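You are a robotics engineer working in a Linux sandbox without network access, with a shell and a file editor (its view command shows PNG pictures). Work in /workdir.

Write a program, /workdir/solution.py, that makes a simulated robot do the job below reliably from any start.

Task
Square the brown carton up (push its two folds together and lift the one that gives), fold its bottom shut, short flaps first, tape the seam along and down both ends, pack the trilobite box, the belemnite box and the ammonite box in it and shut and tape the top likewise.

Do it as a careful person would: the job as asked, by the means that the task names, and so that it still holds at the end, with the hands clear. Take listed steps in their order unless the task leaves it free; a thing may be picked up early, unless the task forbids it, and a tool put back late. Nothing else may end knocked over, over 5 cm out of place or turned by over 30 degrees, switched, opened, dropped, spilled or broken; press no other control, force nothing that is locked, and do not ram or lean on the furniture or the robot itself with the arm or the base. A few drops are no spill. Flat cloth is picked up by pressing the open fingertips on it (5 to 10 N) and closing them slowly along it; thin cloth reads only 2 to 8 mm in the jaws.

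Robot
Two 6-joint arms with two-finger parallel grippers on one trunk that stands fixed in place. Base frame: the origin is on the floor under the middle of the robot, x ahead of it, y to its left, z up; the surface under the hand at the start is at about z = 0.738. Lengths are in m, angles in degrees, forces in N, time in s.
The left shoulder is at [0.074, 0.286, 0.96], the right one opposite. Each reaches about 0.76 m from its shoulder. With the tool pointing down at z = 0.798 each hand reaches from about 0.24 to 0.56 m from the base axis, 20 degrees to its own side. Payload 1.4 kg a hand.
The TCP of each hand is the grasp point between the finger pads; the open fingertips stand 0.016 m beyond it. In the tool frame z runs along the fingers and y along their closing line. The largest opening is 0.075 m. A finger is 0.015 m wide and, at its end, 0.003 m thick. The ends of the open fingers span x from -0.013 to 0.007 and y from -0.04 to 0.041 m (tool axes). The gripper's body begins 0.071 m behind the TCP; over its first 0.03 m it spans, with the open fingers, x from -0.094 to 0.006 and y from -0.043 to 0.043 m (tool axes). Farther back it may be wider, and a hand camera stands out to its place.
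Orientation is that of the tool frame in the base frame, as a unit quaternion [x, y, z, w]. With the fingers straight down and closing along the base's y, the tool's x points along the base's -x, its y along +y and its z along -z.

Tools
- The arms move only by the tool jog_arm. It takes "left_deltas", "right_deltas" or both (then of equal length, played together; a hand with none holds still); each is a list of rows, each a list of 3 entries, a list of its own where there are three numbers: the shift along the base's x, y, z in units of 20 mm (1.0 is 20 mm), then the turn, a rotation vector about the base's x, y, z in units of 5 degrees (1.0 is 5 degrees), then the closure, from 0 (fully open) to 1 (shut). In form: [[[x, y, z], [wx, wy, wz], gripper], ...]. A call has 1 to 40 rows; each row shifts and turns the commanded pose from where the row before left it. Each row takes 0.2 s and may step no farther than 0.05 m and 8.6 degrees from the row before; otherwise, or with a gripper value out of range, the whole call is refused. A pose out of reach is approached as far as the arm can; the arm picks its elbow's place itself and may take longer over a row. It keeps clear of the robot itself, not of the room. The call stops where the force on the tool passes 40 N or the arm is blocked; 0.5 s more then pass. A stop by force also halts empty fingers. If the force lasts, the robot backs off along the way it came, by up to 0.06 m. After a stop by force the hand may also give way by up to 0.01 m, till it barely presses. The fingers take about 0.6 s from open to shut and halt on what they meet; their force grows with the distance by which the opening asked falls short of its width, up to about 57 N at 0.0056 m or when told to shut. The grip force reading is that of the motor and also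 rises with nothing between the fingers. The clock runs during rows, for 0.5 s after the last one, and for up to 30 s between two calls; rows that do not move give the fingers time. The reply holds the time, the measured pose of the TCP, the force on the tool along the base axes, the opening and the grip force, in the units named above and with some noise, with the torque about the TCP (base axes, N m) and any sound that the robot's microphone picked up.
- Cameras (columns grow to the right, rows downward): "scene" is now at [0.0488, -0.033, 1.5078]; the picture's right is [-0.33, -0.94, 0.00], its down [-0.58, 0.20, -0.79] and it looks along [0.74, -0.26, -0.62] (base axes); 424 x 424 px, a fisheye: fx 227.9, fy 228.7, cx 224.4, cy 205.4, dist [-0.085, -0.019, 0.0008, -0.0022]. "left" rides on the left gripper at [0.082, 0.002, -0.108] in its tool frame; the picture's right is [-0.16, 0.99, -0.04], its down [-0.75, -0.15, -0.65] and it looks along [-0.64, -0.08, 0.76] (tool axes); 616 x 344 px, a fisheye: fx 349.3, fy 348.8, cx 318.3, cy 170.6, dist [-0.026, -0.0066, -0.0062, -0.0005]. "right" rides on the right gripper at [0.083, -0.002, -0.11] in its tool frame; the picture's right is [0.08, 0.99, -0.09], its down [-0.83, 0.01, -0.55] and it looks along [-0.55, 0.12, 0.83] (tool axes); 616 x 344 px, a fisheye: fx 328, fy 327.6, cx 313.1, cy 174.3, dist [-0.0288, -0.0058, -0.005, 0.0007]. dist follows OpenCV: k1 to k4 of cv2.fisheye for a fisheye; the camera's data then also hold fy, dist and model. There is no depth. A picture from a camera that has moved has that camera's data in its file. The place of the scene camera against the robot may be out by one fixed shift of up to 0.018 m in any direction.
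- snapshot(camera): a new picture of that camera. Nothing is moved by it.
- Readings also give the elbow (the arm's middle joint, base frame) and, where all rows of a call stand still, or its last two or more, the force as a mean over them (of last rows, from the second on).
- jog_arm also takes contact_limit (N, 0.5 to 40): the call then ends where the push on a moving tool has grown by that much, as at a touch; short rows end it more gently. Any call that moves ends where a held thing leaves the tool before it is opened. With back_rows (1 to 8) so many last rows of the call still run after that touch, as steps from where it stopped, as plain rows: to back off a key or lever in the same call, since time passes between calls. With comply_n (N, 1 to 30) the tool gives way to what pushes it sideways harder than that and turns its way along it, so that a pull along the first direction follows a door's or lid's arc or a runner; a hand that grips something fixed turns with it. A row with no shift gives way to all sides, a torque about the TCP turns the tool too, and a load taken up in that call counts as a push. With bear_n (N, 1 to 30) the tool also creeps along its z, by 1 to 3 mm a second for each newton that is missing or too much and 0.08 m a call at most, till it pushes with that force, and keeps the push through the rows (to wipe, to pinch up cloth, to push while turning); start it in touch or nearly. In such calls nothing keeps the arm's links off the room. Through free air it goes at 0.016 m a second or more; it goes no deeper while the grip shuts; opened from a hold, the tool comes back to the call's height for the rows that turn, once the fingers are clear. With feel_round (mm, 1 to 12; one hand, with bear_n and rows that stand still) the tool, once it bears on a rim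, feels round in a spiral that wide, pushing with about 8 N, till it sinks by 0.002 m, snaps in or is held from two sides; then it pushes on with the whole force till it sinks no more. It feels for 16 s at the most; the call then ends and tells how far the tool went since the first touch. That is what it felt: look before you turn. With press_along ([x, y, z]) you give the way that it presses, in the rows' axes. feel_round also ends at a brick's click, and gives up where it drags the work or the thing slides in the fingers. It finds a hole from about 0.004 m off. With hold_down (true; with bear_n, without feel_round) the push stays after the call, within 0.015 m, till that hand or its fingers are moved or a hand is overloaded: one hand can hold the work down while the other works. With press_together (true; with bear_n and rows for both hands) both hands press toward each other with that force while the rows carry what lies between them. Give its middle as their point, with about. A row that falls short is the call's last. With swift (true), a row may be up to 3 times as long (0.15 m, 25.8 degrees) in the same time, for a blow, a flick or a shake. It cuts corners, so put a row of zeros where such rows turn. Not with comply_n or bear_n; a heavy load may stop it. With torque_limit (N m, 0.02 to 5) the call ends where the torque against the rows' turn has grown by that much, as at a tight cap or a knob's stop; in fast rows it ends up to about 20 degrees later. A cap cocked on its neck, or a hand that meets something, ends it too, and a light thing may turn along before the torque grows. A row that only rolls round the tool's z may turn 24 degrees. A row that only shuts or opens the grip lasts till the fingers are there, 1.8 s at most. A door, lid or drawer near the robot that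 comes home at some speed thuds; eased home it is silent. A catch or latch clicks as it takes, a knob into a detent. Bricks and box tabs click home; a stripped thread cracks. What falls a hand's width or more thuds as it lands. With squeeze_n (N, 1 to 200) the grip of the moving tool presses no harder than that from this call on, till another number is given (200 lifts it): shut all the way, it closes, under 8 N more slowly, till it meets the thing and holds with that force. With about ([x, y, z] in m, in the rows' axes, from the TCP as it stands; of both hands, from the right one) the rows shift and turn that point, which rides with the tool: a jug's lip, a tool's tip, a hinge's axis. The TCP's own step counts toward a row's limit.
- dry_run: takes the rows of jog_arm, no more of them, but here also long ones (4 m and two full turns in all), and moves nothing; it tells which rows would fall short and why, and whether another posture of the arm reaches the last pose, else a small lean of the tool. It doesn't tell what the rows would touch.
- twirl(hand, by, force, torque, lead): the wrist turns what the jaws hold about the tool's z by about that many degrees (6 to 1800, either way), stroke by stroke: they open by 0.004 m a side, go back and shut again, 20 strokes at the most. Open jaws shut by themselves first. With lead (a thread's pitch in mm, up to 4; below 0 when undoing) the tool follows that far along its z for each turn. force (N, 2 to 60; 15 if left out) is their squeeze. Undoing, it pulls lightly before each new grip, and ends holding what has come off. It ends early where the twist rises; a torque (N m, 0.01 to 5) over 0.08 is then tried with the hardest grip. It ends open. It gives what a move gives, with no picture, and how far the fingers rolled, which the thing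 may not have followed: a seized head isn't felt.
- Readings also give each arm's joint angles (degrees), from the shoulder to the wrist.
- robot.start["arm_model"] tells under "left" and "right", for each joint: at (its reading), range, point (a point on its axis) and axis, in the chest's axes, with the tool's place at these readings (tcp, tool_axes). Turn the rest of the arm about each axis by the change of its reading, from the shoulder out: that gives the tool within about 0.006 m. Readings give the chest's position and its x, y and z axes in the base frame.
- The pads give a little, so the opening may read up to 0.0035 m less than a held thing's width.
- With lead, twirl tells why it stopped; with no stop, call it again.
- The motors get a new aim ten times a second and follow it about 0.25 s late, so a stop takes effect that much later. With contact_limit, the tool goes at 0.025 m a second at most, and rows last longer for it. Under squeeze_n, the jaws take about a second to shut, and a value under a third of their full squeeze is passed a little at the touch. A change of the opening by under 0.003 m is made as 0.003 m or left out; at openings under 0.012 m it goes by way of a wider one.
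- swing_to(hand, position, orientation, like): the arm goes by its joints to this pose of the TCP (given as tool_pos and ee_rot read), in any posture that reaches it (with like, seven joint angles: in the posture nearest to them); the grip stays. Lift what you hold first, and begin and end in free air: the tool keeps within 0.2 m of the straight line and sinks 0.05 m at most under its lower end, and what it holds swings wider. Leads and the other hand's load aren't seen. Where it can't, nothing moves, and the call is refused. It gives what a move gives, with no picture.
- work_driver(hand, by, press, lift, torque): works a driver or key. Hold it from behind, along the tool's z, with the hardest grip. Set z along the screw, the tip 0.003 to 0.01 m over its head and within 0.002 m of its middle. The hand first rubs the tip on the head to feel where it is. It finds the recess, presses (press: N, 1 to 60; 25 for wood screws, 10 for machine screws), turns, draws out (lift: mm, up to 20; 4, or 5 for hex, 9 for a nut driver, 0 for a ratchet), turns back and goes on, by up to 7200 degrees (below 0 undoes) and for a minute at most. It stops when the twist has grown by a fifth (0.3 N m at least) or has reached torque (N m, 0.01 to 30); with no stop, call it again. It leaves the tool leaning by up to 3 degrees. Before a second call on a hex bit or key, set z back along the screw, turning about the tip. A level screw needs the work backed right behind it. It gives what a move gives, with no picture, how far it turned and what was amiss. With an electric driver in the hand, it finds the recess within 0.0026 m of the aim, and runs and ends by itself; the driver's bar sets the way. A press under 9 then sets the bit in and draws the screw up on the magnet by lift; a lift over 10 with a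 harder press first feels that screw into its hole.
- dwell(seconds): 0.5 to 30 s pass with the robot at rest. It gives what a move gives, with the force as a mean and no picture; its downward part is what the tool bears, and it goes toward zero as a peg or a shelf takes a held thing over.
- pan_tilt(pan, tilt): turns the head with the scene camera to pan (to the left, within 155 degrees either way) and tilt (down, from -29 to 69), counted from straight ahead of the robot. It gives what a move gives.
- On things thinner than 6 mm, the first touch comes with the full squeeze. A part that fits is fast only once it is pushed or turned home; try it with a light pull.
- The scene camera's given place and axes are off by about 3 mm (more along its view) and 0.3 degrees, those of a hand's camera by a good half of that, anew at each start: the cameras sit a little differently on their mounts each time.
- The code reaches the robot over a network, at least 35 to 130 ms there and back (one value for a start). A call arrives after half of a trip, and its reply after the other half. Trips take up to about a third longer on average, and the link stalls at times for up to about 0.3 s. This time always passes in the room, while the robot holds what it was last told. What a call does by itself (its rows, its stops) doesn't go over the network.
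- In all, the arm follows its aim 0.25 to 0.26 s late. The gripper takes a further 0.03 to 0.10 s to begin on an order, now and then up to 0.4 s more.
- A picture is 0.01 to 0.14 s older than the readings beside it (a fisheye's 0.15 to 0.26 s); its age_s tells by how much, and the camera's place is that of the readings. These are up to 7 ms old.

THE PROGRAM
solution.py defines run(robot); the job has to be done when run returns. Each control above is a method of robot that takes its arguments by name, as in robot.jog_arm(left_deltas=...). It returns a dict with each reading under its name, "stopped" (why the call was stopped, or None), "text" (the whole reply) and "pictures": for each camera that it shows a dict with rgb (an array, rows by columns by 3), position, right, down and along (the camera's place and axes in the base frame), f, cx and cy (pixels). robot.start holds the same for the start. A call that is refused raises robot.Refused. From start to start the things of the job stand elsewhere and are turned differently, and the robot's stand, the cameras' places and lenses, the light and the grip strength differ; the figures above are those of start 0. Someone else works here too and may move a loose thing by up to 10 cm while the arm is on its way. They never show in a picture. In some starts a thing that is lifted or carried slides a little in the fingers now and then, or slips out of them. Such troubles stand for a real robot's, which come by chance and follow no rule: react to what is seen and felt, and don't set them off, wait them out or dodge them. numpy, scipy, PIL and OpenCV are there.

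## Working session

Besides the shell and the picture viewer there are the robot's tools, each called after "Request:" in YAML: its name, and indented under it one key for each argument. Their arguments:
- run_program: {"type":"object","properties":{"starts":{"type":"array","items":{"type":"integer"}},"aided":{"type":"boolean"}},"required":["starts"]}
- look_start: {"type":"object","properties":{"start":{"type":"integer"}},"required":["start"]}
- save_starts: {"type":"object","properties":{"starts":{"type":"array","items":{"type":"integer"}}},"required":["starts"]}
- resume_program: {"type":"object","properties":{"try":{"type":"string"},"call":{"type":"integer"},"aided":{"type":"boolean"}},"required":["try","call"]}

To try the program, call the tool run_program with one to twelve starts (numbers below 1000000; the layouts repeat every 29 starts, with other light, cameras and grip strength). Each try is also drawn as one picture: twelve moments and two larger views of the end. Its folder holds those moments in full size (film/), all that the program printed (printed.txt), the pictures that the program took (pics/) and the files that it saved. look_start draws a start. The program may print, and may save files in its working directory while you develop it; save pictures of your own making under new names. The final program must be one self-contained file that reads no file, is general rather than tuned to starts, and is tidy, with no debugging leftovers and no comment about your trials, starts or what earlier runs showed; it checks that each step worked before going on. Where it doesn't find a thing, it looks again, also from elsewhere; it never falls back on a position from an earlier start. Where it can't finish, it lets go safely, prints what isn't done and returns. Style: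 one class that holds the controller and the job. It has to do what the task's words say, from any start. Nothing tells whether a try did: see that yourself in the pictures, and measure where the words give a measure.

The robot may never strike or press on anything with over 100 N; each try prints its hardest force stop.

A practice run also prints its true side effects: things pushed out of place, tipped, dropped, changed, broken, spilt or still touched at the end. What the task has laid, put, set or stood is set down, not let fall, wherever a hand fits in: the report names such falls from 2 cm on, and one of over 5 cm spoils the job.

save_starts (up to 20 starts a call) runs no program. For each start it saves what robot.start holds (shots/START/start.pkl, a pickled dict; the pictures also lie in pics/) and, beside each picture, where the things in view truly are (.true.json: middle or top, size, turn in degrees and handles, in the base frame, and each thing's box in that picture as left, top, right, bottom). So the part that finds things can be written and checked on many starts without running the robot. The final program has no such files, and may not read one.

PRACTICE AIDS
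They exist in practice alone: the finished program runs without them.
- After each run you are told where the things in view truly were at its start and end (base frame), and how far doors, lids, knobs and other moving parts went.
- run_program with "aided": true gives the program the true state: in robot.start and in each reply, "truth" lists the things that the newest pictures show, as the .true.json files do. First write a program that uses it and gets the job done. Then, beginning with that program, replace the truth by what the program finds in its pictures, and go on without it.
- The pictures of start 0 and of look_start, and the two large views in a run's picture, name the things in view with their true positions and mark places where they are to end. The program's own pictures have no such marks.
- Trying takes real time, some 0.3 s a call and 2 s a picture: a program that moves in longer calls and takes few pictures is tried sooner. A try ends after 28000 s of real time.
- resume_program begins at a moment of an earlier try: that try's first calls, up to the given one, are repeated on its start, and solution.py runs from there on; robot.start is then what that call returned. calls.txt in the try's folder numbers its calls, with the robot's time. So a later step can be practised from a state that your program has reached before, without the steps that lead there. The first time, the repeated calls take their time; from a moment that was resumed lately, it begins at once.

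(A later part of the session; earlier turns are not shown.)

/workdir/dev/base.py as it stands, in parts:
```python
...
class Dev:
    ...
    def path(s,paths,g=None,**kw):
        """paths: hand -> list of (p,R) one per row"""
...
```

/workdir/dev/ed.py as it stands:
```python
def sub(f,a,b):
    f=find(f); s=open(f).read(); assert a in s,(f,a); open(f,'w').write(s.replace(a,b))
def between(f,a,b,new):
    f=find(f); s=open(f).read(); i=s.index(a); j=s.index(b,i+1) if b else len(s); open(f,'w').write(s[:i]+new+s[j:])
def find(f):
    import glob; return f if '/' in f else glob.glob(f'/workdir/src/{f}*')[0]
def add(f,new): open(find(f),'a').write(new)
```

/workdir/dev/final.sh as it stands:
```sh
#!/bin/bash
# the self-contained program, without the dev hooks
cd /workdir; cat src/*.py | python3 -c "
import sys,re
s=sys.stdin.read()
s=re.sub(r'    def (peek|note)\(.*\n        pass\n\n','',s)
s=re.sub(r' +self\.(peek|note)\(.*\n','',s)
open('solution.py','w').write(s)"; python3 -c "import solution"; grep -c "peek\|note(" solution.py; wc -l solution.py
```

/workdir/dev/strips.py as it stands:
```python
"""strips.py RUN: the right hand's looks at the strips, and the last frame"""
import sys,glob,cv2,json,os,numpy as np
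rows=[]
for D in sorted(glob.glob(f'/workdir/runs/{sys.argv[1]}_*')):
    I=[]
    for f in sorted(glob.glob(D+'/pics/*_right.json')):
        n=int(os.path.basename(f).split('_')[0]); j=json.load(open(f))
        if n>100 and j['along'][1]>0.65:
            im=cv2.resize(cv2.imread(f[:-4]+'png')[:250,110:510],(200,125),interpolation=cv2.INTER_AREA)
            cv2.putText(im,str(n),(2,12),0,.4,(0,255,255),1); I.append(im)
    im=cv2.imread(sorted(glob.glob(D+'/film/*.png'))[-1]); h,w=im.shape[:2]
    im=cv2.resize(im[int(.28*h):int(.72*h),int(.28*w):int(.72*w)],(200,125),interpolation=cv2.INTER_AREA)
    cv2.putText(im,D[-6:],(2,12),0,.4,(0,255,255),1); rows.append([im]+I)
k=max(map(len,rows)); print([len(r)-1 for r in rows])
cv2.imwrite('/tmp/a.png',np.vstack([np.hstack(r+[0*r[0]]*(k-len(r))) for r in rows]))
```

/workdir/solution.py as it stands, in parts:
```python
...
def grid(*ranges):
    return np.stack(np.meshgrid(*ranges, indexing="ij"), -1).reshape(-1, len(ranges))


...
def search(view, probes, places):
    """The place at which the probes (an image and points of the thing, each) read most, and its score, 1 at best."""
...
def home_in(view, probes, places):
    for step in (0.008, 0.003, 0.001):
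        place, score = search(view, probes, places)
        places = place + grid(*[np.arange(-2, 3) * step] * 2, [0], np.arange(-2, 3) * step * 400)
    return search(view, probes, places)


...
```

View /tmp/a.png

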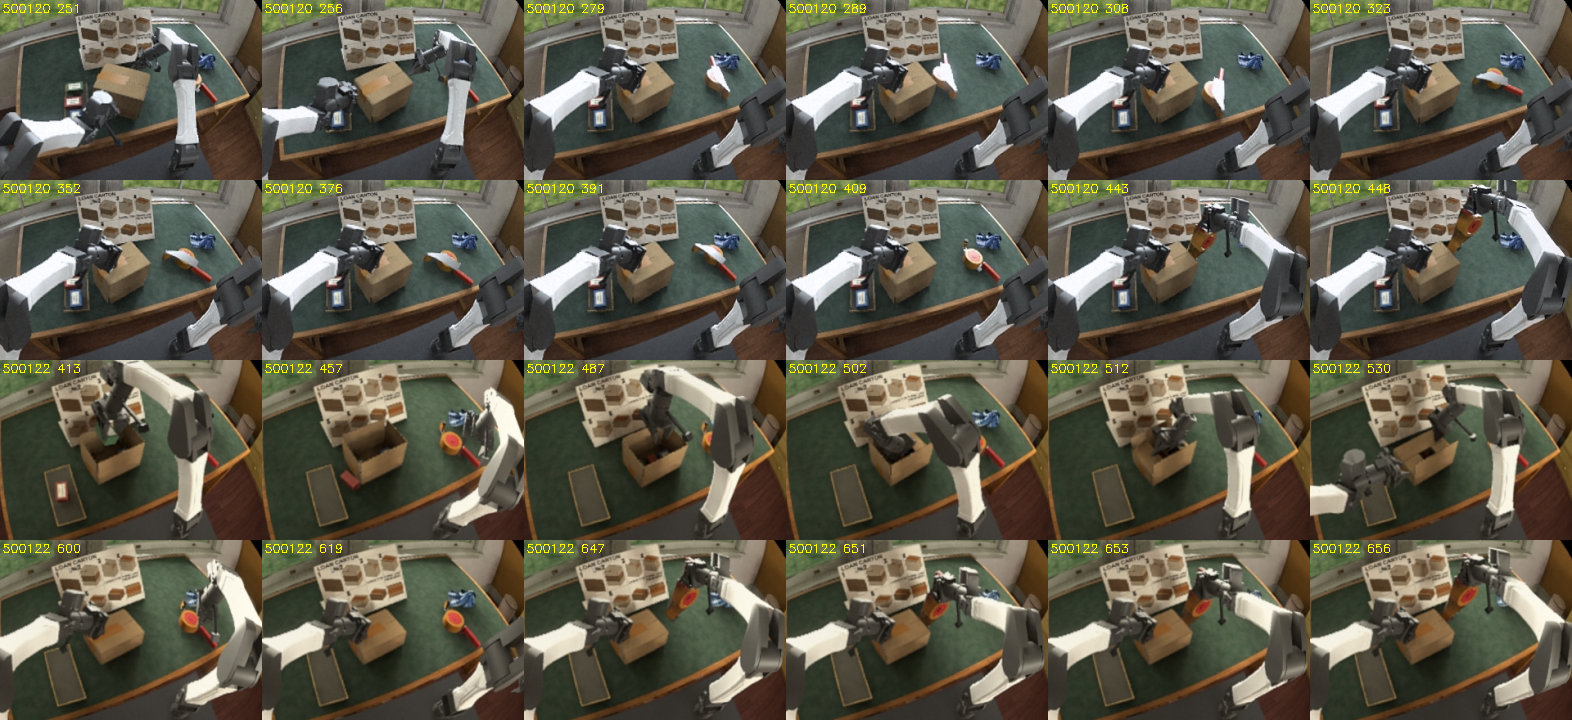

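```bash
cd /workdir && python3 - <<'E'
import glob,cv2,os,numpy as np
def pics(D,a,b,k):
    F=[f for f in sorted(glob.glob(f'runs/147_start{D}/pics/*_scene.png')) if a<=int(os.path.basename(f).split('_')[0])<=b]
    F=[F[i] for i in np.unique(np.linspace(0,len(F)-1,k).round().astype(int))]; I=[]
    for f in F:
        im=cv2.resize(cv2.imread(f)[80:300,80:400],(262,180),interpolation=cv2.INTER_AREA)
        cv2.putText(im,f'{D} {os.path.basename(f)[:3]}',(2,12),0,.4,(0,255,255),1); I.append(im)
    return I+[0*I[0]]*(k-len(I))
I=pics(500120,250,455,12)+pics(500122,400,530,6)+pics(500122,600,665,6)
cv2.imwrite('/tmp/a.png',np.vstack([np.hstack(I[i:i+6]) for i in range(0,len(I),6)]))
E
for d in runs/147_*; do echo -n "${d: -6}:$(grep swing_to $d/calls.txt | cut -d' ' -f1 | tr '\n' ',') "; done
```

```text
500119: 500120:245,246, 500121:40,41,159,160,425, 500122:43,300,408,409,540,579,580,633,654, 500123: 500124: 500125:304,305, 500126:524, 500127: 500128: 500129: 500130:186,376,377,475,476,609, 
```

View /tmp/a.png

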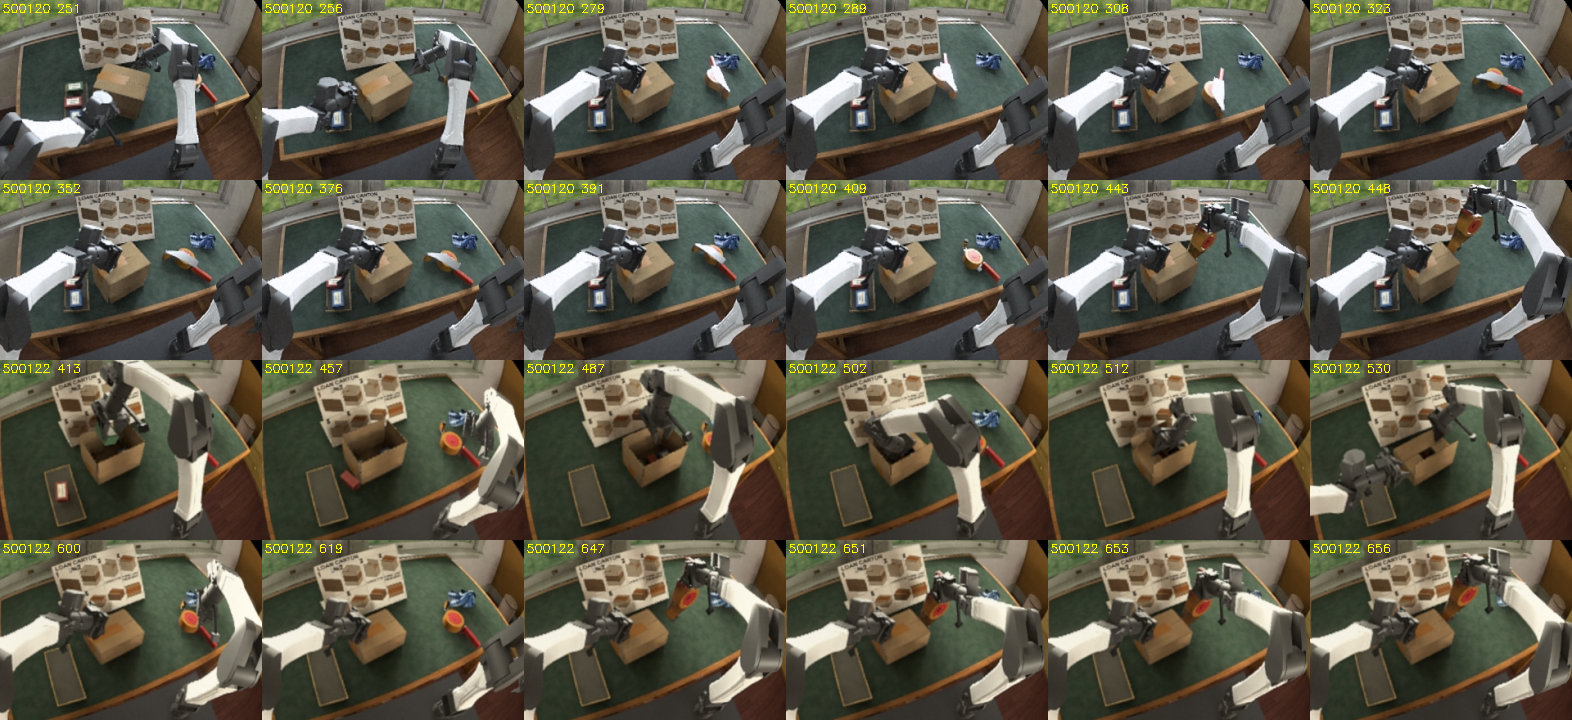

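```bash
cd /workdir && python3 - <<'E'
import sys; sys.path.insert(0,'dev')
from ed import *
sub('c','''        place, score = search(view, probes, places)
        places = place + grid(''','''        places = search(view, probes, places)[0] + grid(''')
E
dev/final.sh; diff solution.py /tmp/final_147.py; awk 'length>130' solution.py; cp solution.py /tmp/final_148.py
```

```text
0
2347 solution.py
406c406,407
<         places = search(view, probes, places)[0] + grid(*[np.arange(-2, 3) * step] * 2, [0], np.arange(-2, 3) * step * 400)
---
>         place, score = search(view, probes, places)
>         places = place + grid(*[np.arange(-2, 3) * step] * 2, [0], np.arange(-2, 3) * step * 400)
```

Request:
run_program:
  starts: [500131,500132,500133,500134,500135,500136,500137,500138,500139,500140,500141,500142]

```text
start 500131: the program ran to its end; ended at 997 s after 535 calls; force stops 0; side effects: none; picture: runs/148_start500131/film.png
truly, at the start (base frame, m): trilobite box middle [0.536, 0.016, 0.755], turned -36.0 degrees; brown carton inside top [0.452, -0.162, 0.804], turned -105.0 degrees; belemnite box middle [0.363, 0.049, 0.755], turned 148.0 degrees; ammonite box middle [0.458, 0.051, 0.755], turned 79.0 degrees; brown carton back bottom flap middle [0.375, -0.286, 0.741], turned to 0.0 degrees (shut 90.0, open 0.0); brown carton front bottom flap middle [0.412, -0.151, 0.733], turned to 0.0 degrees (shut 90.0, open 0.0); brown carton back wall middle [0.453, -0.307, 0.741], turned to 178.0 degrees (shut 90.0, open 0.0); brown carton left bottom flap middle [0.423, -0.123, 0.739], turned to 0.0 degrees (shut 90.0, open 0.0); loan board middle [0.451, 0.044, 0.736], turned -109.0 degrees; brown carton left wall middle [0.498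, -0.143, 0.739], turned to 2.0 degrees (shut 90.0, open 0.0); brown carton back top flap middle [0.532, -0.329, 0.741], turned to 0.0 degrees (shut 90.0, open 0.0); brown carton front top flap middle [0.569, -0.193, 0.733], turned to 0.0 degrees (shut 90.0, open 0.0); brown carton left top flap middle [0.573, -0.163, 0.739], turned to 0.0 degrees (shut 90.0, open 0.0)
truly, at the end (base frame, m): brown carton middle [0.525, -0.196, 0.778], turned -82.0 degrees; ammonite box middle [0.465, -0.205, 0.751], turned 7.0 degrees; brown carton right top flap middle [0.462, -0.274, 0.82], turned to 90.0 degrees (shut 90.0, open 0.0); brown carton back top flap middle [0.419, -0.216, 0.824], turned to 90.3 degrees (shut 90.0, open 0.0); brown carton right wall middle [0.468, -0.309, 0.778], turned to 87.6 degrees (shut 90.0, open 0.0); brown carton back wall middle [0.384, -0.22, 0.778], turned to 92.4 degrees (shut 90.0, open 0.0); red tape gun middle [0.483, -0.61, 0.76], turned 8.0 degrees; brown carton front top flap middle [0.49, -0.2, 0.824], turned to 90.3 degrees (shut 90.0, open 0.0); brown carton left top flap middle [0.447, -0.142, 0.82], turned to 90.0 degrees (shut 90.0, open 0.0); brown carton left wall middle [0.441, -0.107, 0.778], turned to 87.6 degrees (shut 90.0, open 0.0)
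truly, parts that move: brown carton back bottom flap turns from 90 (shut) to 0 (open) degrees: 0 at the start, -6 to 90.4 on the way, 90 at the end; brown carton front bottom flap turns from 90 (shut) to 0 (open) degrees: 0 at the start, -0.7 to 90.4 on the way, 90 at the end; brown carton back wall turns from 90 (shut) to 0 (open) degrees: 178 at the start, 45 to 178 on the way, 92.4 at the end; brown carton left bottom flap turns from 90 (shut) to 0 (open) degrees: 0 at the start, 0 to 108.5 on the way, 89.7 at the end; brown carton left wall turns from 90 (shut) to 0 (open) degrees: 2 at the start, 2 to 135 on the way, 87.6 at the end; brown carton back top flap turns from 90 (shut) to 0 (open) degrees: 0 at the start, -6.5 to 90.4 on the way, 90.3 at the end; brown carton front top flap turns from 90 (shut) to 0 (open) degrees: 0 at the start, -4.2 to 90.4 on the way, 90.3 at the end; brown carton left top flap turns from 90 (shut) to 0 (open) degrees: 0 at the start, 0 to 109 on the way, 90 at the end

start 500132: the program ran to its end; ended at 1012 s after 546 calls; force stops 0; side effects: none; picture: runs/148_start500132/film.png
truly, at the start (base frame, m): brown carton middle [0.38, -0.174, 0.732], turned -71.0 degrees; trilobite box middle [0.425, 0.197, 0.755], turned -160.0 degrees; brown carton inside top [0.343, -0.187, 0.804], turned -71.0 degrees; belemnite box middle [0.382, 0.258, 0.755], turned -151.0 degrees; ammonite box middle [0.44, 0.122, 0.755], turned 38.0 degrees; brown carton left bottom flap middle [0.297, -0.172, 0.738], turned to 0.0 degrees (shut 90.0, open 0.0); loan board middle [0.419, 0.191, 0.736], turned 23.0 degrees; brown carton front bottom flap middle [0.303, -0.201, 0.732], turned to 0.0 degrees (shut 90.0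, open 0.0); brown carton left wall middle [0.37, -0.146, 0.738], turned to 2.0 degrees (shut 90.0, open 0.0); brown carton left top flap middle [0.443, -0.12, 0.738], turned to 0.0 degrees (shut 90.0, open 0.0); brown carton front top flap middle [0.457, -0.147, 0.732], turned to 0.0 degrees (shut 90.0, open 0.0); brown carton back bottom flap middle [0.35, -0.333, 0.741], turned to 0.0 degrees (shut 90.0, open 0.0); brown carton back wall middle [0.427, -0.306, 0.741], turned to 178.0 degrees (shut 90.0, open 0.0); brown carton back top flap middle [0.503, -0.279, 0.741], turned to 0.0 degrees (shut 90.0, open 0.0); red tape gun middle [0.416, -0.493, 0.759], turned -10.0 degrees
truly, at the end (base frame, m): brown carton middle [0.535, -0.191, 0.778], turned -81.0 degrees; ammonite box middle [0.48, -0.202, 0.751], turned 9.0 degrees; red tape gun middle [0.418, -0.493, 0.759], turned -11.0 degrees; brown carton right top flap middle [0.476, -0.265, 0.819], turned to 90.0 degrees (shut 90.0, open 0.0); brown carton right wall middle [0.48, -0.301, 0.778], turned to 92.3 degrees (shut 90.0, open 0.0); brown carton back top flap middle [0.428, -0.203, 0.823], turned to 90.3 degrees (shut 90.0, open 0.0); brown carton back wall middle [0.392, -0.209, 0.778], turned to 87.7 degrees (shut 90.0, open 0.0); brown carton right bottom flap middle [0.476, -0.265, 0.736], turned to 89.7 degrees (shut 90.0, open 0.0); brown carton front top flap middle [0.5, -0.197, 0.823], turned to 90.3 degrees (shut 90.0, open 0.0); loan board middle [0.419, 0.191, 0.736], turned 23.0 degrees; brown carton left top flap middle [0.451, -0.135, 0.819], turned to 90.0 degrees (shut 90.0, open 0.0); brown carton left wall middle [0.447, -0.1, 0.778], turned to 92.3 degrees (shut 90.0, open 0.0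)
truly, parts that move: brown carton left bottom flap turns from 90 (shut) to 0 (open) degrees: 0 at the start, 0 to 126 on the way, 89.7 at the end; brown carton front bottom flap turns from 90 (shut) to 0 (open) degrees: 0 at the start, -0.3 to 90.4 on the way, 90 at the end; brown carton left wall turns from 90 (shut) to 0 (open) degrees: 2 at the start, 2 to 135 on the way, 92.3 at the end; brown carton left top flap turns from 90 (shut) to 0 (open) degrees: 0 at the start, 0 to 108.4 on the way, 90 at the end; brown carton front top flap turns from 90 (shut) to 0 (open) degrees: 0 at the start, -3.2 to 90.4 on the way, 90.3 at the end; brown carton back bottom flap turns from 90 (shut) to 0 (open) degrees: 0 at the start, -5.7 to 90.4 on the way, 90 at the end; brown carton back wall turns from 90 (shut) to 0 (open) degrees: 178 at the start, 45 to 178 on the way, 87.7 at the end; brown carton back top flap turns from 90 (shut) to 0 (open) degrees: 0 at the start, -7.2 to 90.4 on the way, 90.3 at the end

start 500133: the program ran to its end; ended at 1073 s after 581 calls; force stops 1, the hardest at 40 N; side effects: none; picture: runs/148_start500133/film.png
truly, at the start (base frame, m): brown carton middle [0.383, -0.05, 0.739], turned -50.0 degrees; trilobite box middle [0.386, 0.209, 0.762], turned -123.0 degrees; brown carton inside top [0.353, -0.075, 0.811], turned -50.0 degrees; belemnite box middle [0.456, 0.185, 0.762], turned -121.0 degrees; ammonite box middle [0.313, 0.25, 0.762], turned -118.0 degrees; brown carton left bottom flap middle [0.305, -0.077, 0.746], turned to 0.0 degrees (shut 90.0, open 0.0); brown carton front bottom flap middle [0.321, -0.102, 0.739], turned to 0.0 degrees (shut 90.0, open 0.0); brown carton left wall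 middle [0.364, -0.027, 0.746], turned to 2.0 degrees (shut 90.0, open 0.0); loan board middle [0.39, 0.222, 0.743], turned -119.0 degrees; brown carton left top flap middle [0.422, 0.024, 0.746], turned to 0.0 degrees (shut 90.0, open 0.0); brown carton front top flap middle [0.445, 0.003, 0.739], turned to 0.0 degrees (shut 90.0, open 0.0); brown carton back bottom flap middle [0.412, -0.209, 0.748], turned to 0.0 degrees (shut 90.0, open 0.0); brown carton back wall middle [0.474, -0.156, 0.748], turned to 178.0 degrees (shut 90.0, open 0.0); brown carton back top flap middle [0.536, -0.103, 0.748], turned to 0.0 degrees (shut 90.0, open 0.0)
truly, at the end (base frame, m): brown carton middle [0.534, -0.185, 0.785], turned -84.0 degrees; ammonite box middle [0.484, -0.197, 0.76], turned -174.0 degrees; red tape gun middle [0.42, -0.475, 0.767], turned 8.0 degrees; brown carton right top flap middle [0.468, -0.261, 0.827], turned to 90.0 degrees (shut 90.0, open 0.0); brown carton right wall middle [0.473, -0.297, 0.785], turned to 87.4 degrees (shut 90.0, open 0.0); brown carton back top flap middle [0.427, -0.202, 0.831], turned to 90.3 degrees (shut 90.0, open 0.0); brown carton back wall middle [0.392, -0.205, 0.785], turned to 92.6 degrees (shut 90.0, open 0.0); loan board middle [0.391, 0.222, 0.743], turned -119.0 degrees; brown carton front top flap middle [0.499, -0.189, 0.831], turned to 90.3 degrees (shut 90.0, open 0.0); brown carton left top flap middle [0.458, -0.129, 0.827], turned to 90.0 degrees (shut 90.0, open 0.0); polishing cloth middle [0.5, -0.713, 0.765], its own corners [[0.485, -0.698, 0.739], [0.519, -0.806, 0.746], [0.525, -0.654, 0.79], [0.525, -0.596, 0.739]], 19% lying open
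truly, parts that move: brown carton left bottom flap turns from 90 (shut) to 0 (open) degrees: 0 at the start, 0 to 111 on the way, 89.7 at the end; brown carton front bottom flap turns from 90 (shut) to 0 (open) degrees: 0 at the start, -0.1 to 90.4 on the way, 90 at the end; brown carton left wall turns from 90 (shut) to 0 (open) degrees: 2 at the start, 2 to 135 on the way, 87.4 at the end; brown carton left top flap turns from 90 (shut) to 0 (open) degrees: 0 at the start, 0 to 111.6 on the way, 90 at the end; brown carton front top flap turns from 90 (shut) to 0 (open) degrees: 0 at the start, -3.5 to 90.4 on the way, 90.3 at the end; brown carton back bottom flap turns from 90 (shut) to 0 (open) degrees: 0 at the start, -7.1 to 90.4 on the way, 90 at the end; brown carton back wall turns from 90 (shut) to 0 (open) degrees: 178 at the start, 45 to 178 on the way, 92.6 at the end; brown carton back top flap turns from 90 (shut) to 0 (open) degrees: 0 at the start, -5.7 to 90.4 on the way, 90.3 at the end

start 500134: the program ran to its end; ended at 1056 s after 572 calls; force stops 0; side effects: none; picture: runs/148_start500134/film.png
truly, at the start (base frame, m): brown carton middle [0.427, -0.273, 0.74], turned -99.0 degrees; trilobite box middle [0.584, 0.052, 0.765], turned -33.0 degrees; brown carton inside top [0.387, -0.267, 0.811], turned -99.0 degrees; belemnite box middle [0.483, -0.1, 0.765], turned -117.0 degrees; ammonite box middle [0.539, -0.035, 0.765], turned 148.0 degrees; brown carton left bottom flap middle [0.355, -0.231, 0.746], turned to 0.0 degrees (shut 90.0, open 0.0); brown carton front bottom flap middle [0.346, -0.26, 0.74], turned to 0.0 degrees (shut 90.0, open 0.0); brown carton back bottom flap middle [0.325,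 -0.399, 0.748], turned to 0.0 degrees (shut 90.0, open 0.0); brown carton left wall middle [0.431, -0.243, 0.746], turned to 2.0 degrees (shut 90.0, open 0.0); brown carton back wall middle [0.405, -0.411, 0.748], turned to 178.0 degrees (shut 90.0, open 0.0); brown carton left top flap middle [0.508, -0.255, 0.746], turned to 0.0 degrees (shut 90.0, open 0.0); brown carton front top flap middle [0.507, -0.285, 0.74], turned to 0.0 degrees (shut 90.0, open 0.0); brown carton back top flap middle [0.486, -0.423, 0.748], turned to 0.0 degrees (shut 90.0, open 0.0); loan board middle [0.533, -0.029, 0.744], turned 153.0 degrees; red tape gun middle [0.444, -0.634, 0.767], turned -2.0 degrees
truly, at the end (base frame, m): brown carton middle [0.503, -0.268, 0.785], turned -79.0 degrees; ammonite box middle [0.446, -0.279, 0.76], turned 12.0 degrees; brown carton right top flap middle [0.445, -0.343, 0.827], turned to 90.0 degrees (shut 90.0, open 0.0); brown carton back top flap middle [0.395, -0.282, 0.831], turned to 90.3 degrees (shut 90.0, open 0.0); brown carton back wall middle [0.36, -0.288, 0.785], turned to 87.5 degrees (shut 90.0, open 0.0); brown carton right wall middle [0.45, -0.378, 0.785], turned to 92.5 degrees (shut 90.0, open 0.0); brown carton front top flap middle [0.467, -0.275, 0.831], turned to 90.3 degrees (shut 90.0, open 0.0); brown carton left top flap middle [0.418, -0.213, 0.827], turned to 90.0 degrees (shut 90.0, open 0.0); brown carton right bottom flap middle [0.445, -0.343, 0.743], turned to 89.7 degrees (shut 90.0, open 0.0); red tape gun middle [0.445, -0.633, 0.767], turned -3.0 degrees; brown carton front bottom flap middle [0.467, -0.275, 0.74], turned to 90.0 degrees (shut 90.0, open 0.0); brown carton left wall middle [0.413, -0.178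, 0.785], turned to 92.5 degrees (shut 90.0, open 0.0)
truly, parts that move: brown carton left bottom flap turns from 90 (shut) to 0 (open) degrees: 0 at the start, 0 to 120.7 on the way, 89.7 at the end; brown carton front bottom flap turns from 90 (shut) to 0 (open) degrees: 0 at the start, 0 to 90.4 on the way, 90 at the end; brown carton back bottom flap turns from 90 (shut) to 0 (open) degrees: 0 at the start, -6.8 to 90.4 on the way, 90 at the end; brown carton left wall turns from 90 (shut) to 0 (open) degrees: 2 at the start, 2 to 135 on the way, 92.5 at the end; brown carton back wall turns from 90 (shut) to 0 (open) degrees: 178 at the start, 45 to 178 on the way, 87.5 at the end; brown carton left top flap turns from 90 (shut) to 0 (open) degrees: 0 at the start, 0 to 109 on the way, 90 at the end; brown carton front top flap turns from 90 (shut) to 0 (open) degrees: 0 at the start, -3.3 to 90.4 on the way, 90.3 at the end; brown carton back top flap turns from 90 (shut) to 0 (open) degrees: 0 at the start, -5.4 to 90.4 on the way, 90.3 at the end

start 500135: the program ran to its end; ended at 1002 s after 539 calls; force stops 0; side effects: none; picture: runs/148_start500135/film.png
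truly, at the start (base frame, m): brown carton middle [0.326, 0.002, 0.735], turned -89.0 degrees; trilobite box middle [0.413, 0.177, 0.759], turned 69.0 degrees; brown carton inside top [0.287, 0.001, 0.806], turned -89.0 degrees; belemnite box middle [0.506, 0.15, 0.759], turned 80.0 degrees; ammonite box middle [0.336, 0.209, 0.759], turned -120.0 degrees; brown carton back wall middle [0.33, -0.138, 0.743], turned to 178.0 degrees (shut 90.0, open 0.0); brown carton back bottom flap middle [0.249, -0.14, 0.743], turned to 0.0 degrees (shut 90.0, open 0.0); brown carton back top flap middle [0.411, -0.136, 0.743], turned to 0.0 degrees (shut 90.0, open 0.0); brown carton left wall middle [0.325, 0.032, 0.741], turned to 2.0 degrees (shut 90.0, open 0.0); brown carton front bottom flap middle [0.245, 0.0, 0.735], turned to 0.0 degrees (shut 90.0, open 0.0); brown carton front top flap middle [0.408, 0.004, 0.735], turned to 0.0 degrees (shut 90.0, open 0.0); brown carton left bottom flap middle [0.248, 0.03, 0.741], turned to 0.0 degrees (shut 90.0, open 0.0); loan board middle [0.421, 0.18, 0.738], turned -106.0 degrees; brown carton left top flap middle [0.403, 0.034, 0.741], turned to 0.0 degrees (shut 90.0, open 0.0); carton leaflet middle [0.691, -0.106, 0.865], turned -87.0 degrees; red tape gun middle [0.401, -0.421, 0.762], turned -10.0 degrees
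truly, at the end (base frame, m): brown carton middle [0.53, -0.186, 0.78], turned -84.0 degrees; ammonite box middle [0.478, -0.197, 0.754], turned 7.0 degrees; red tape gun middle [0.405, -0.421, 0.762], turned -9.0 degrees; brown carton right top flap middle [0.464, -0.262, 0.822], turned to 90.0 degrees (shut 90.0, open 0.0); brown carton right wall middle [0.469, -0.298, 0.78], turned to 87.3 degrees (shut 90.0, open 0.0); brown carton back top flap middle [0.423, -0.203, 0.826], turned to 90.3 degrees (shut 90.0, open 0.0); brown carton back wall middle [0.387, -0.207, 0.78], turned to 92.7 degrees (shut 90.0, open 0.0); brown carton right bottom flap middle [0.464, -0.262, 0.738], turned to 89.7 degrees (shut 90.0, open 0.0); brown carton front top flap middle [0.494, -0.19, 0.826], turned to 90.3 degrees (shut 90.0, open 0.0); brown carton back bottom flap middle [0.423, -0.203, 0.735], turned to 90.0 degrees (shut 90.0, open 0.0); loan board middle [0.42, 0.18, 0.738], turned -106.0 degrees; brown carton left top flap middle [0.453, -0.13, 0.822], turned to 90.0 degrees (shut 90.0, open 0.0); polishing cloth middle [0.554, -0.671, 0.76], its own corners [[0.536, -0.658, 0.734], [0.585, -0.761, 0.741], [0.57, -0.609, 0.785], [0.563, -0.551, 0.734]], 19% lying open
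truly, parts that move: brown carton back wall turns from 90 (shut) to 0 (open) degrees: 178 at the start, 45 to 178 on the way, 92.7 at the end; brown carton back bottom flap turns from 90 (shut) to 0 (open) degrees: 0 at the start, -4.9 to 90.4 on the way, 90 at the end; brown carton back top flap turns from 90 (shut) to 0 (open) degrees: 0 at the start, -11.4 to 90.4 on the way, 90.3 at the end; brown carton left wall turns from 90 (shut) to 0 (open) degrees: 2 at the start, 2 to 135 on the way, 87.3 at the end; brown carton front bottom flap turns from 90 (shut) to 0 (open) degrees: 0 at the start, 0 to 90.4 on the way, 90 at the end; brown carton front top flap turns from 90 (shut) to 0 (open) degrees: 0 at the start, -2.2 to 90.4 on the way, 90.3 at the end; brown carton left bottom flap turns from 90 (shut) to 0 (open) degrees: 0 at the start, 0 to 107.3 on the way, 89.7 at the end; brown carton left top flap turns from 90 (shut) to 0 (open) degrees: 0 at the start, 0 to 108.9 on the way, 90 at the end

start 500136: the program ran to its end; ended at 999 s after 548 calls; force stops 0; side effects: none; picture: runs/148_start500136/film.png
truly, at the start (base frame, m): brown carton middle [0.363, -0.082, 0.747], turned -69.0 degrees; trilobite box middle [0.529, 0.131, 0.772], turned -80.0 degrees; brown carton inside top [0.326, -0.096, 0.819], turned -69.0 degrees; belemnite box middle [0.454, 0.142, 0.772], turned 92.0 degrees; ammonite box middle [0.37, 0.155, 0.772], turned 78.0 degrees; brown carton left bottom flap middle [0.28, -0.081, 0.754], turned to 0.0 degrees (shut 90.0, open 0.0); brown carton front bottom flap middle [0.287, -0.11, 0.747], turned to 0.0 degrees (shut 90.0, open 0.0); brown carton left wall middle [0.352, -0.053, 0.754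], turned to 2.0 degrees (shut 90.0, open 0.0); loan board middle [0.446, 0.152, 0.752], turned 81.0 degrees; brown carton back bottom flap middle [0.337, -0.241, 0.756], turned to 0.0 degrees (shut 90.0, open 0.0); brown carton back wall middle [0.413, -0.212, 0.756], turned to 178.0 degrees (shut 90.0, open 0.0); brown carton left top flap middle [0.425, -0.026, 0.754], turned to 0.0 degrees (shut 90.0, open 0.0); brown carton front top flap middle [0.439, -0.053, 0.747], turned to 0.0 degrees (shut 90.0, open 0.0); brown carton back top flap middle [0.489, -0.184, 0.756], turned to 0.0 degrees (shut 90.0, open 0.0); red tape gun middle [0.378, -0.459, 0.775], turned 23.0 degrees; carton leaflet middle [0.694, -0.261, 0.878], turned -94.0 degrees
truly, at the end (base frame, m): brown carton middle [0.533, -0.186, 0.793], turned -84.0 degrees; ammonite box middle [0.48, -0.197, 0.767], turned -175.0 degrees; red tape gun middle [0.383, -0.465, 0.775], turned 24.0 degrees; brown carton right top flap middle [0.467, -0.262, 0.835], turned to 90.0 degrees (shut 90.0, open 0.0); brown carton right wall middle [0.471, -0.297, 0.793], turned to 87.9 degrees (shut 90.0, open 0.0); brown carton back top flap middle [0.426, -0.202, 0.838], turned to 90.3 degrees (shut 90.0, open 0.0); brown carton back wall middle [0.39, -0.205, 0.793], turned to 92.1 degrees (shut 90.0, open 0.0); brown carton right bottom flap middle [0.467, -0.262, 0.751], turned to 89.7 degrees (shut 90.0, open 0.0); brown carton front top flap middle [0.497, -0.19, 0.838], turned to 90.3 degrees (shut 90.0, open 0.0); brown carton left top flap middle [0.456, -0.13, 0.835], turned to 90.0 degrees (shut 90.0, open 0.0); loan board middle [0.446, 0.152, 0.752], turned 81.0 degrees; polishing cloth middle [0.487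, -0.744, 0.773], its own corners [[0.472, -0.729, 0.747], [0.505, -0.838, 0.754], [0.513, -0.686, 0.798], [0.513, -0.627, 0.746]], 19% lying open
truly, parts that move: brown carton left bottom flap turns from 90 (shut) to 0 (open) degrees: 0 at the start, 0 to 110.4 on the way, 89.7 at the end; brown carton front bottom flap turns from 90 (shut) to 0 (open) degrees: 0 at the start, 0 to 90.4 on the way, 90 at the end; brown carton left wall turns from 90 (shut) to 0 (open) degrees: 2 at the start, 2 to 135 on the way, 87.9 at the end; brown carton back bottom flap turns from 90 (shut) to 0 (open) degrees: 0 at the start, -5.8 to 90.4 on the way, 90 at the end; brown carton back wall turns from 90 (shut) to 0 (open) degrees: 178 at the start, 45 to 178 on the way, 92.1 at the end; brown carton left top flap turns from 90 (shut) to 0 (open) degrees: 0 at the start, 0 to 110.7 on the way, 90 at the end; brown carton front top flap turns from 90 (shut) to 0 (open) degrees: 0 at the start, -3.7 to 90.4 on the way, 90.3 at the end; brown carton back top flap turns from 90 (shut) to 0 (open) degrees: 0 at the start, -7.8 to 90.4 on the way, 90.3 at the end

start 500137: the program ran to its end; ended at 1077 s after 584 calls; force stops 0; side effects: none; picture: runs/148_start500137/film.png
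truly, at the start (base frame, m): brown carton middle [0.498, -0.193, 0.733], turned -107.0 degrees; trilobite box middle [0.527, 0.188, 0.756], turned -55.0 degrees; brown carton inside top [0.461, -0.181, 0.805], turned -107.0 degrees; belemnite box middle [0.475, 0.028, 0.756], turned 168.0 degrees; ammonite box middle [0.489, 0.098, 0.756], turned 160.0 degrees; brown carton left bottom flap middle [0.433, -0.141, 0.739], turned to 0.0 degrees (shut 90.0, open 0.0); brown carton front bottom flap middle [0.421, -0.169, 0.733], turned to 0.0 degrees (shut 90.0, open 0.0); brown carton back bottom flap middle [0.38, -0.303, 0.742], turned to 0.0 degrees (shut 90.0, open 0.0); brown carton left wall middle [0.507, -0.164, 0.739], turned to 2.0 degrees (shut 90.0, open 0.0); brown carton right bottom flap middle [0.375, -0.333, 0.736], turned to -0.0 degrees (shut 90.0, open 0.0); brown carton back wall middle [0.458, -0.327, 0.742], turned to 178.0 degrees (shut 90.0, open 0.0); loan board middle [0.501, 0.108, 0.737], turned -18.0 degrees; brown carton left top flap middle [0.581, -0.186, 0.739], turned to 0.0 degrees (shut 90.0, open 0.0)
truly, at the end (base frame, m): brown carton middle [0.568, -0.206, 0.779], turned -85.0 degrees; ammonite box middle [0.518, -0.214, 0.752], turned -174.0 degrees; brown carton right top flap middle [0.501, -0.282, 0.821], turned to 90.0 degrees (shut 90.0, open 0.0); brown carton back top flap middle [0.461, -0.222, 0.824], turned to 90.3 degrees (shut 90.0, open 0.0); brown carton right wall middle [0.506, -0.317, 0.779], turned to 87.3 degrees (shut 90.0, open 0.0); brown carton back wall middle [0.426, -0.226, 0.779], turned to 92.7 degrees (shut 90.0, open 0.0); red tape gun middle [0.492, -0.607, 0.76], turned -11.0 degrees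; brown carton front top flap middle [0.532, -0.209, 0.824], turned to 90.3 degrees (shut 90.0, open 0.0); brown carton back bottom flap middle [0.461, -0.222, 0.733], turned to 90.0 degrees (shut 90.0, open 0.0); brown carton left top flap middle [0.492, -0.15, 0.821], turned to 90.0 degrees (shut 90.0, open 0.0); brown carton front bottom flap middle [0.532, -0.209, 0.733], turned to 90.0 degrees (shut 90.0, open 0.0)
truly, parts that move: brown carton left bottom flap turns from 90 (shut) to 0 (open) degrees: 0 at the start, 0 to 112.2 on the way, 89.7 at the end; brown carton front bottom flap turns from 90 (shut) to 0 (open) degrees: 0 at the start, -1.5 to 90.4 on the way, 90 at the end; brown carton back bottom flap turns from 90 (shut) to 0 (open) degrees: 0 at the start, -4.3 to 90.4 on the way, 90 at the end; brown carton left wall turns from 90 (shut) to 0 (open) degrees: 2 at the start, 2 to 135 on the way, 87.3 at the end; brown carton right bottom flap turns from 90 (shut) to 0 (open) degrees: -0 at the start, -0 to 116.9 on the way, 89.7 at the end; brown carton back wall turns from 90 (shut) to 0 (open) degrees: 178 at the start, 45 to 178 on the way, 92.7 at the end; brown carton left top flap turns from 90 (shut) to 0 (open) degrees: 0 at the start, 0 to 113.6 on the way, 90 at the end; brown carton front top flap turns from 90 (shut) to 0 (open) degrees: 0 at the start, -3 to 90.4 on the way, 90.3 at the end

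start 500138: the program ran to its end; ended at 1143 s after 628 calls; force stops 0; side effects: none; picture: runs/148_start500138/film.png
truly, at the start (base frame, m): brown carton middle [0.479, -0.183, 0.732], turned -72.0 degrees; trilobite box middle [0.557, 0.085, 0.755], turned -36.0 degrees; brown carton inside top [0.442, -0.195, 0.804], turned -72.0 degrees; belemnite box middle [0.585, 0.156, 0.755], turned 132.0 degrees; ammonite box middle [0.5, 0.021, 0.755], turned -113.0 degrees; brown carton left bottom flap middle [0.396, -0.178, 0.739], turned to 0.0 degrees (shut 90.0, open 0.0); brown carton front bottom flap middle [0.402, -0.208, 0.732], turned to 0.0 degrees (shut 90.0, open 0.0); brown carton left wall middle [0.47, -0.154, 0.739], turned to 2.0 degrees (shut 90.0, open 0.0); brown carton back bottom flap middle [0.445, -0.341, 0.741], turned to 0.0 degrees (shut 90.0, open 0.0); brown carton left top flap middle [0.544, -0.131, 0.739], turned to 0.0 degrees (shut 90.0, open 0.0); brown carton back wall middle [0.522, -0.316, 0.741], turned to 178.0 degrees (shut 90.0, open 0.0); brown carton front top flap middle [0.557, -0.158, 0.732], turned to 0.0 degrees (shut 90.0, open 0.0); brown carton back top flap middle [0.6, -0.291, 0.741], turned to 0.0 degrees (shut 90.0, open 0.0); loan board middle [0.55, 0.093, 0.736], turned -25.0 degrees
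truly, at the end (base frame, m): brown carton middle [0.574, -0.199, 0.778], turned -87.0 degrees; trilobite box middle [0.51, -0.141, 0.755], turned 5.0 degrees; ammonite box middle [0.52, -0.207, 0.751], turned 4.0 degrees; brown carton right top flap middle [0.505, -0.273, 0.82], turned to 90.0 degrees (shut 90.0, open 0.0); brown carton back top flap middle [0.467, -0.212, 0.823], turned to 90.3 degrees (shut 90.0, open 0.0); brown carton right wall middle [0.509, -0.308, 0.778], turned to 87.2 degrees (shut 90.0, open 0.0); brown carton back wall middle [0.431, -0.214, 0.778], turned to 92.8 degrees (shut 90.0, open 0.0); brown carton right bottom flap middle [0.505, -0.273, 0.736], turned to 89.7 degrees (shut 90.0, open 0.0); brown carton front top flap middle [0.538, -0.201, 0.823], turned to 90.3 degrees (shut 90.0, open 0.0); brown carton back bottom flap middle [0.467, -0.212, 0.732], turned to 90.0 degrees (shut 90.0, open 0.0); red tape gun middle [0.567, -0.564, 0.759], turned 14.0 degrees; brown carton left top flap middle [0.5, -0.14, 0.82], turned to 90.0 degrees (shut 90.0, open 0.0)
truly, parts that move: brown carton left bottom flap turns from 90 (shut) to 0 (open) degrees: 0 at the start, 0 to 111.4 on the way, 89.7 at the end; brown carton front bottom flap turns from 90 (shut) to 0 (open) degrees: 0 at the start, -1.6 to 90.4 on the way, 90 at the end; brown carton left wall turns from 90 (shut) to 0 (open) degrees: 2 at the start, 2 to 135 on the way, 87.2 at the end; brown carton back bottom flap turns from 90 (shut) to 0 (open) degrees: 0 at the start, -13.4 to 90.4 on the way, 90 at the end; brown carton left top flap turns from 90 (shut) to 0 (open) degrees: 0 at the start, 0 to 112.4 on the way, 90 at the end; brown carton back wall turns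 from 90 (shut) to 0 (open) degrees: 178 at the start, 45 to 178 on the way, 92.8 at the end; brown carton front top flap turns from 90 (shut) to 0 (open) degrees: 0 at the start, -4.3 to 90.4 on the way, 90.3 at the end; brown carton back top flap turns from 90 (shut) to 0 (open) degrees: 0 at the start, -12.2 to 90.4 on the way, 90.3 at the end

start 500139: the program ran to its end; ended at 1053 s after 551 calls; force stops 0; side effects: none; picture: runs/148_start500139/film.png
truly, at the start (base frame, m): brown carton middle [0.332, -0.206, 0.745], turned -66.0 degrees; trilobite box middle [0.439, 0.026, 0.77], turned -91.0 degrees; brown carton inside top [0.296, -0.222, 0.817], turned -66.0 degrees; belemnite box middle [0.358, 0.02, 0.77], turned 78.0 degrees; ammonite box middle [0.263, 0.024, 0.77], turned -103.0 degrees; brown carton left wall middle [0.319, -0.179, 0.751], turned to 2.0 degrees (shut 90.0, open 0.0); brown carton left bottom flap middle [0.249, -0.211, 0.751], turned to 0.0 degrees (shut 90.0, open 0.0); brown carton front bottom flap middle [0.258, -0.24, 0.745], turned to 0.0 degrees (shut 90.0, open 0.0); loan board middle [0.35, 0.023, 0.75], turned -97.0 degrees; brown carton left top flap middle [0.39, -0.146, 0.751], turned to 0.0 degrees (shut 90.0, open 0.0); brown carton front top flap middle [0.406, -0.172, 0.745], turned to 0.0 degrees (shut 90.0, open 0.0); brown carton back wall middle [0.39, -0.333, 0.754], turned to 178.0 degrees (shut 90.0, open 0.0); brown carton back bottom flap middle [0.316, -0.367, 0.754], turned to 0.0 degrees (shut 90.0, open 0.0); brown carton back top flap middle [0.464, -0.3, 0.754], turned to 0.0 degrees (shut 90.0, open 0.0); carton leaflet middle [0.653, -0.329, 0.876], turned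 -87.0 degrees; red tape gun middle [0.294, -0.609, 0.772], turned 6.0 degrees
truly, at the end (base frame, m): brown carton middle [0.49, -0.216, 0.791], turned -84.0 degrees; trilobite box middle [0.429, -0.159, 0.768], turned 8.0 degrees; brown carton inside top [0.419, -0.223, 0.751], turned -84.0 degrees; belemnite box middle [0.439, -0.285, 0.768], turned -176.0 degrees; ammonite box middle [0.438, -0.221, 0.765], turned 6.0 degrees; brown carton right top flap middle [0.425, -0.291, 0.832], turned to 90.0 degrees (shut 90.0, open 0.0); red tape gun middle [0.299, -0.608, 0.772], turned 6.0 degrees; brown carton right wall middle [0.429, -0.326, 0.791], turned to 88.3 degrees (shut 90.0, open 0.0); brown carton back top flap middle [0.383, -0.231, 0.836], turned to 90.3 degrees (shut 90.0, open 0.0); brown carton back wall middle [0.348, -0.234, 0.791], turned to 91.7 degrees (shut 90.0, open 0.0); brown carton front top flap middle [0.455, -0.219, 0.836], turned to 90.3 degrees (shut 90.0, open 0.0); brown carton back bottom flap middle [0.383, -0.231, 0.745], turned to 90.0 degrees (shut 90.0, open 0.0); brown carton left top flap middle [0.413, -0.159, 0.832], turned to 90.0 degrees (shut 90.0, open 0.0); brown carton front bottom flap middle [0.455, -0.219, 0.745], turned to 90.0 degrees (shut 90.0, open 0.0); brown carton left bottom flap middle [0.413, -0.159, 0.749], turned to 89.7 degrees (shut 90.0, open 0.0); brown carton left wall middle [0.408, -0.124, 0.791], turned to 88.3 degrees (shut 90.0, open 0.0)
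truly, parts that move: brown carton left wall turns from 90 (shut) to 0 (open) degrees: 2 at the start, 2 to 135 on the way, 88.3 at the end; brown carton left bottom flap turns from 90 (shut) to 0 (open) degrees: 0 at the start, 0 to 108.1 on the way, 89.7 at the end; brown carton front bottom flap turns from 90 (shut) to 0 (open) degrees: 0 at the start, -1.1 to 90.4 on the way, 90 at the end; brown carton left top flap turns from 90 (shut) to 0 (open) degrees: 0 at the start, 0 to 111 on the way, 90 at the end; brown carton front top flap turns from 90 (shut) to 0 (open) degrees: 0 at the start, -3.3 to 90.4 on the way, 90.3 at the end; brown carton back wall turns from 90 (shut) to 0 (open) degrees: 178 at the start, 45 to 178 on the way, 91.7 at the end; brown carton back bottom flap turns from 90 (shut) to 0 (open) degrees: 0 at the start, -8.6 to 90.4 on the way, 90 at the end; brown carton back top flap turns from 90 (shut) to 0 (open) degrees: 0 at the start, -8 to 90.4 on the way, 90.3 at the end

start 500140: the program ran to its end; ended at 968 s after 515 calls; force stops 0; side effects: none; picture: runs/148_start500140/film.png
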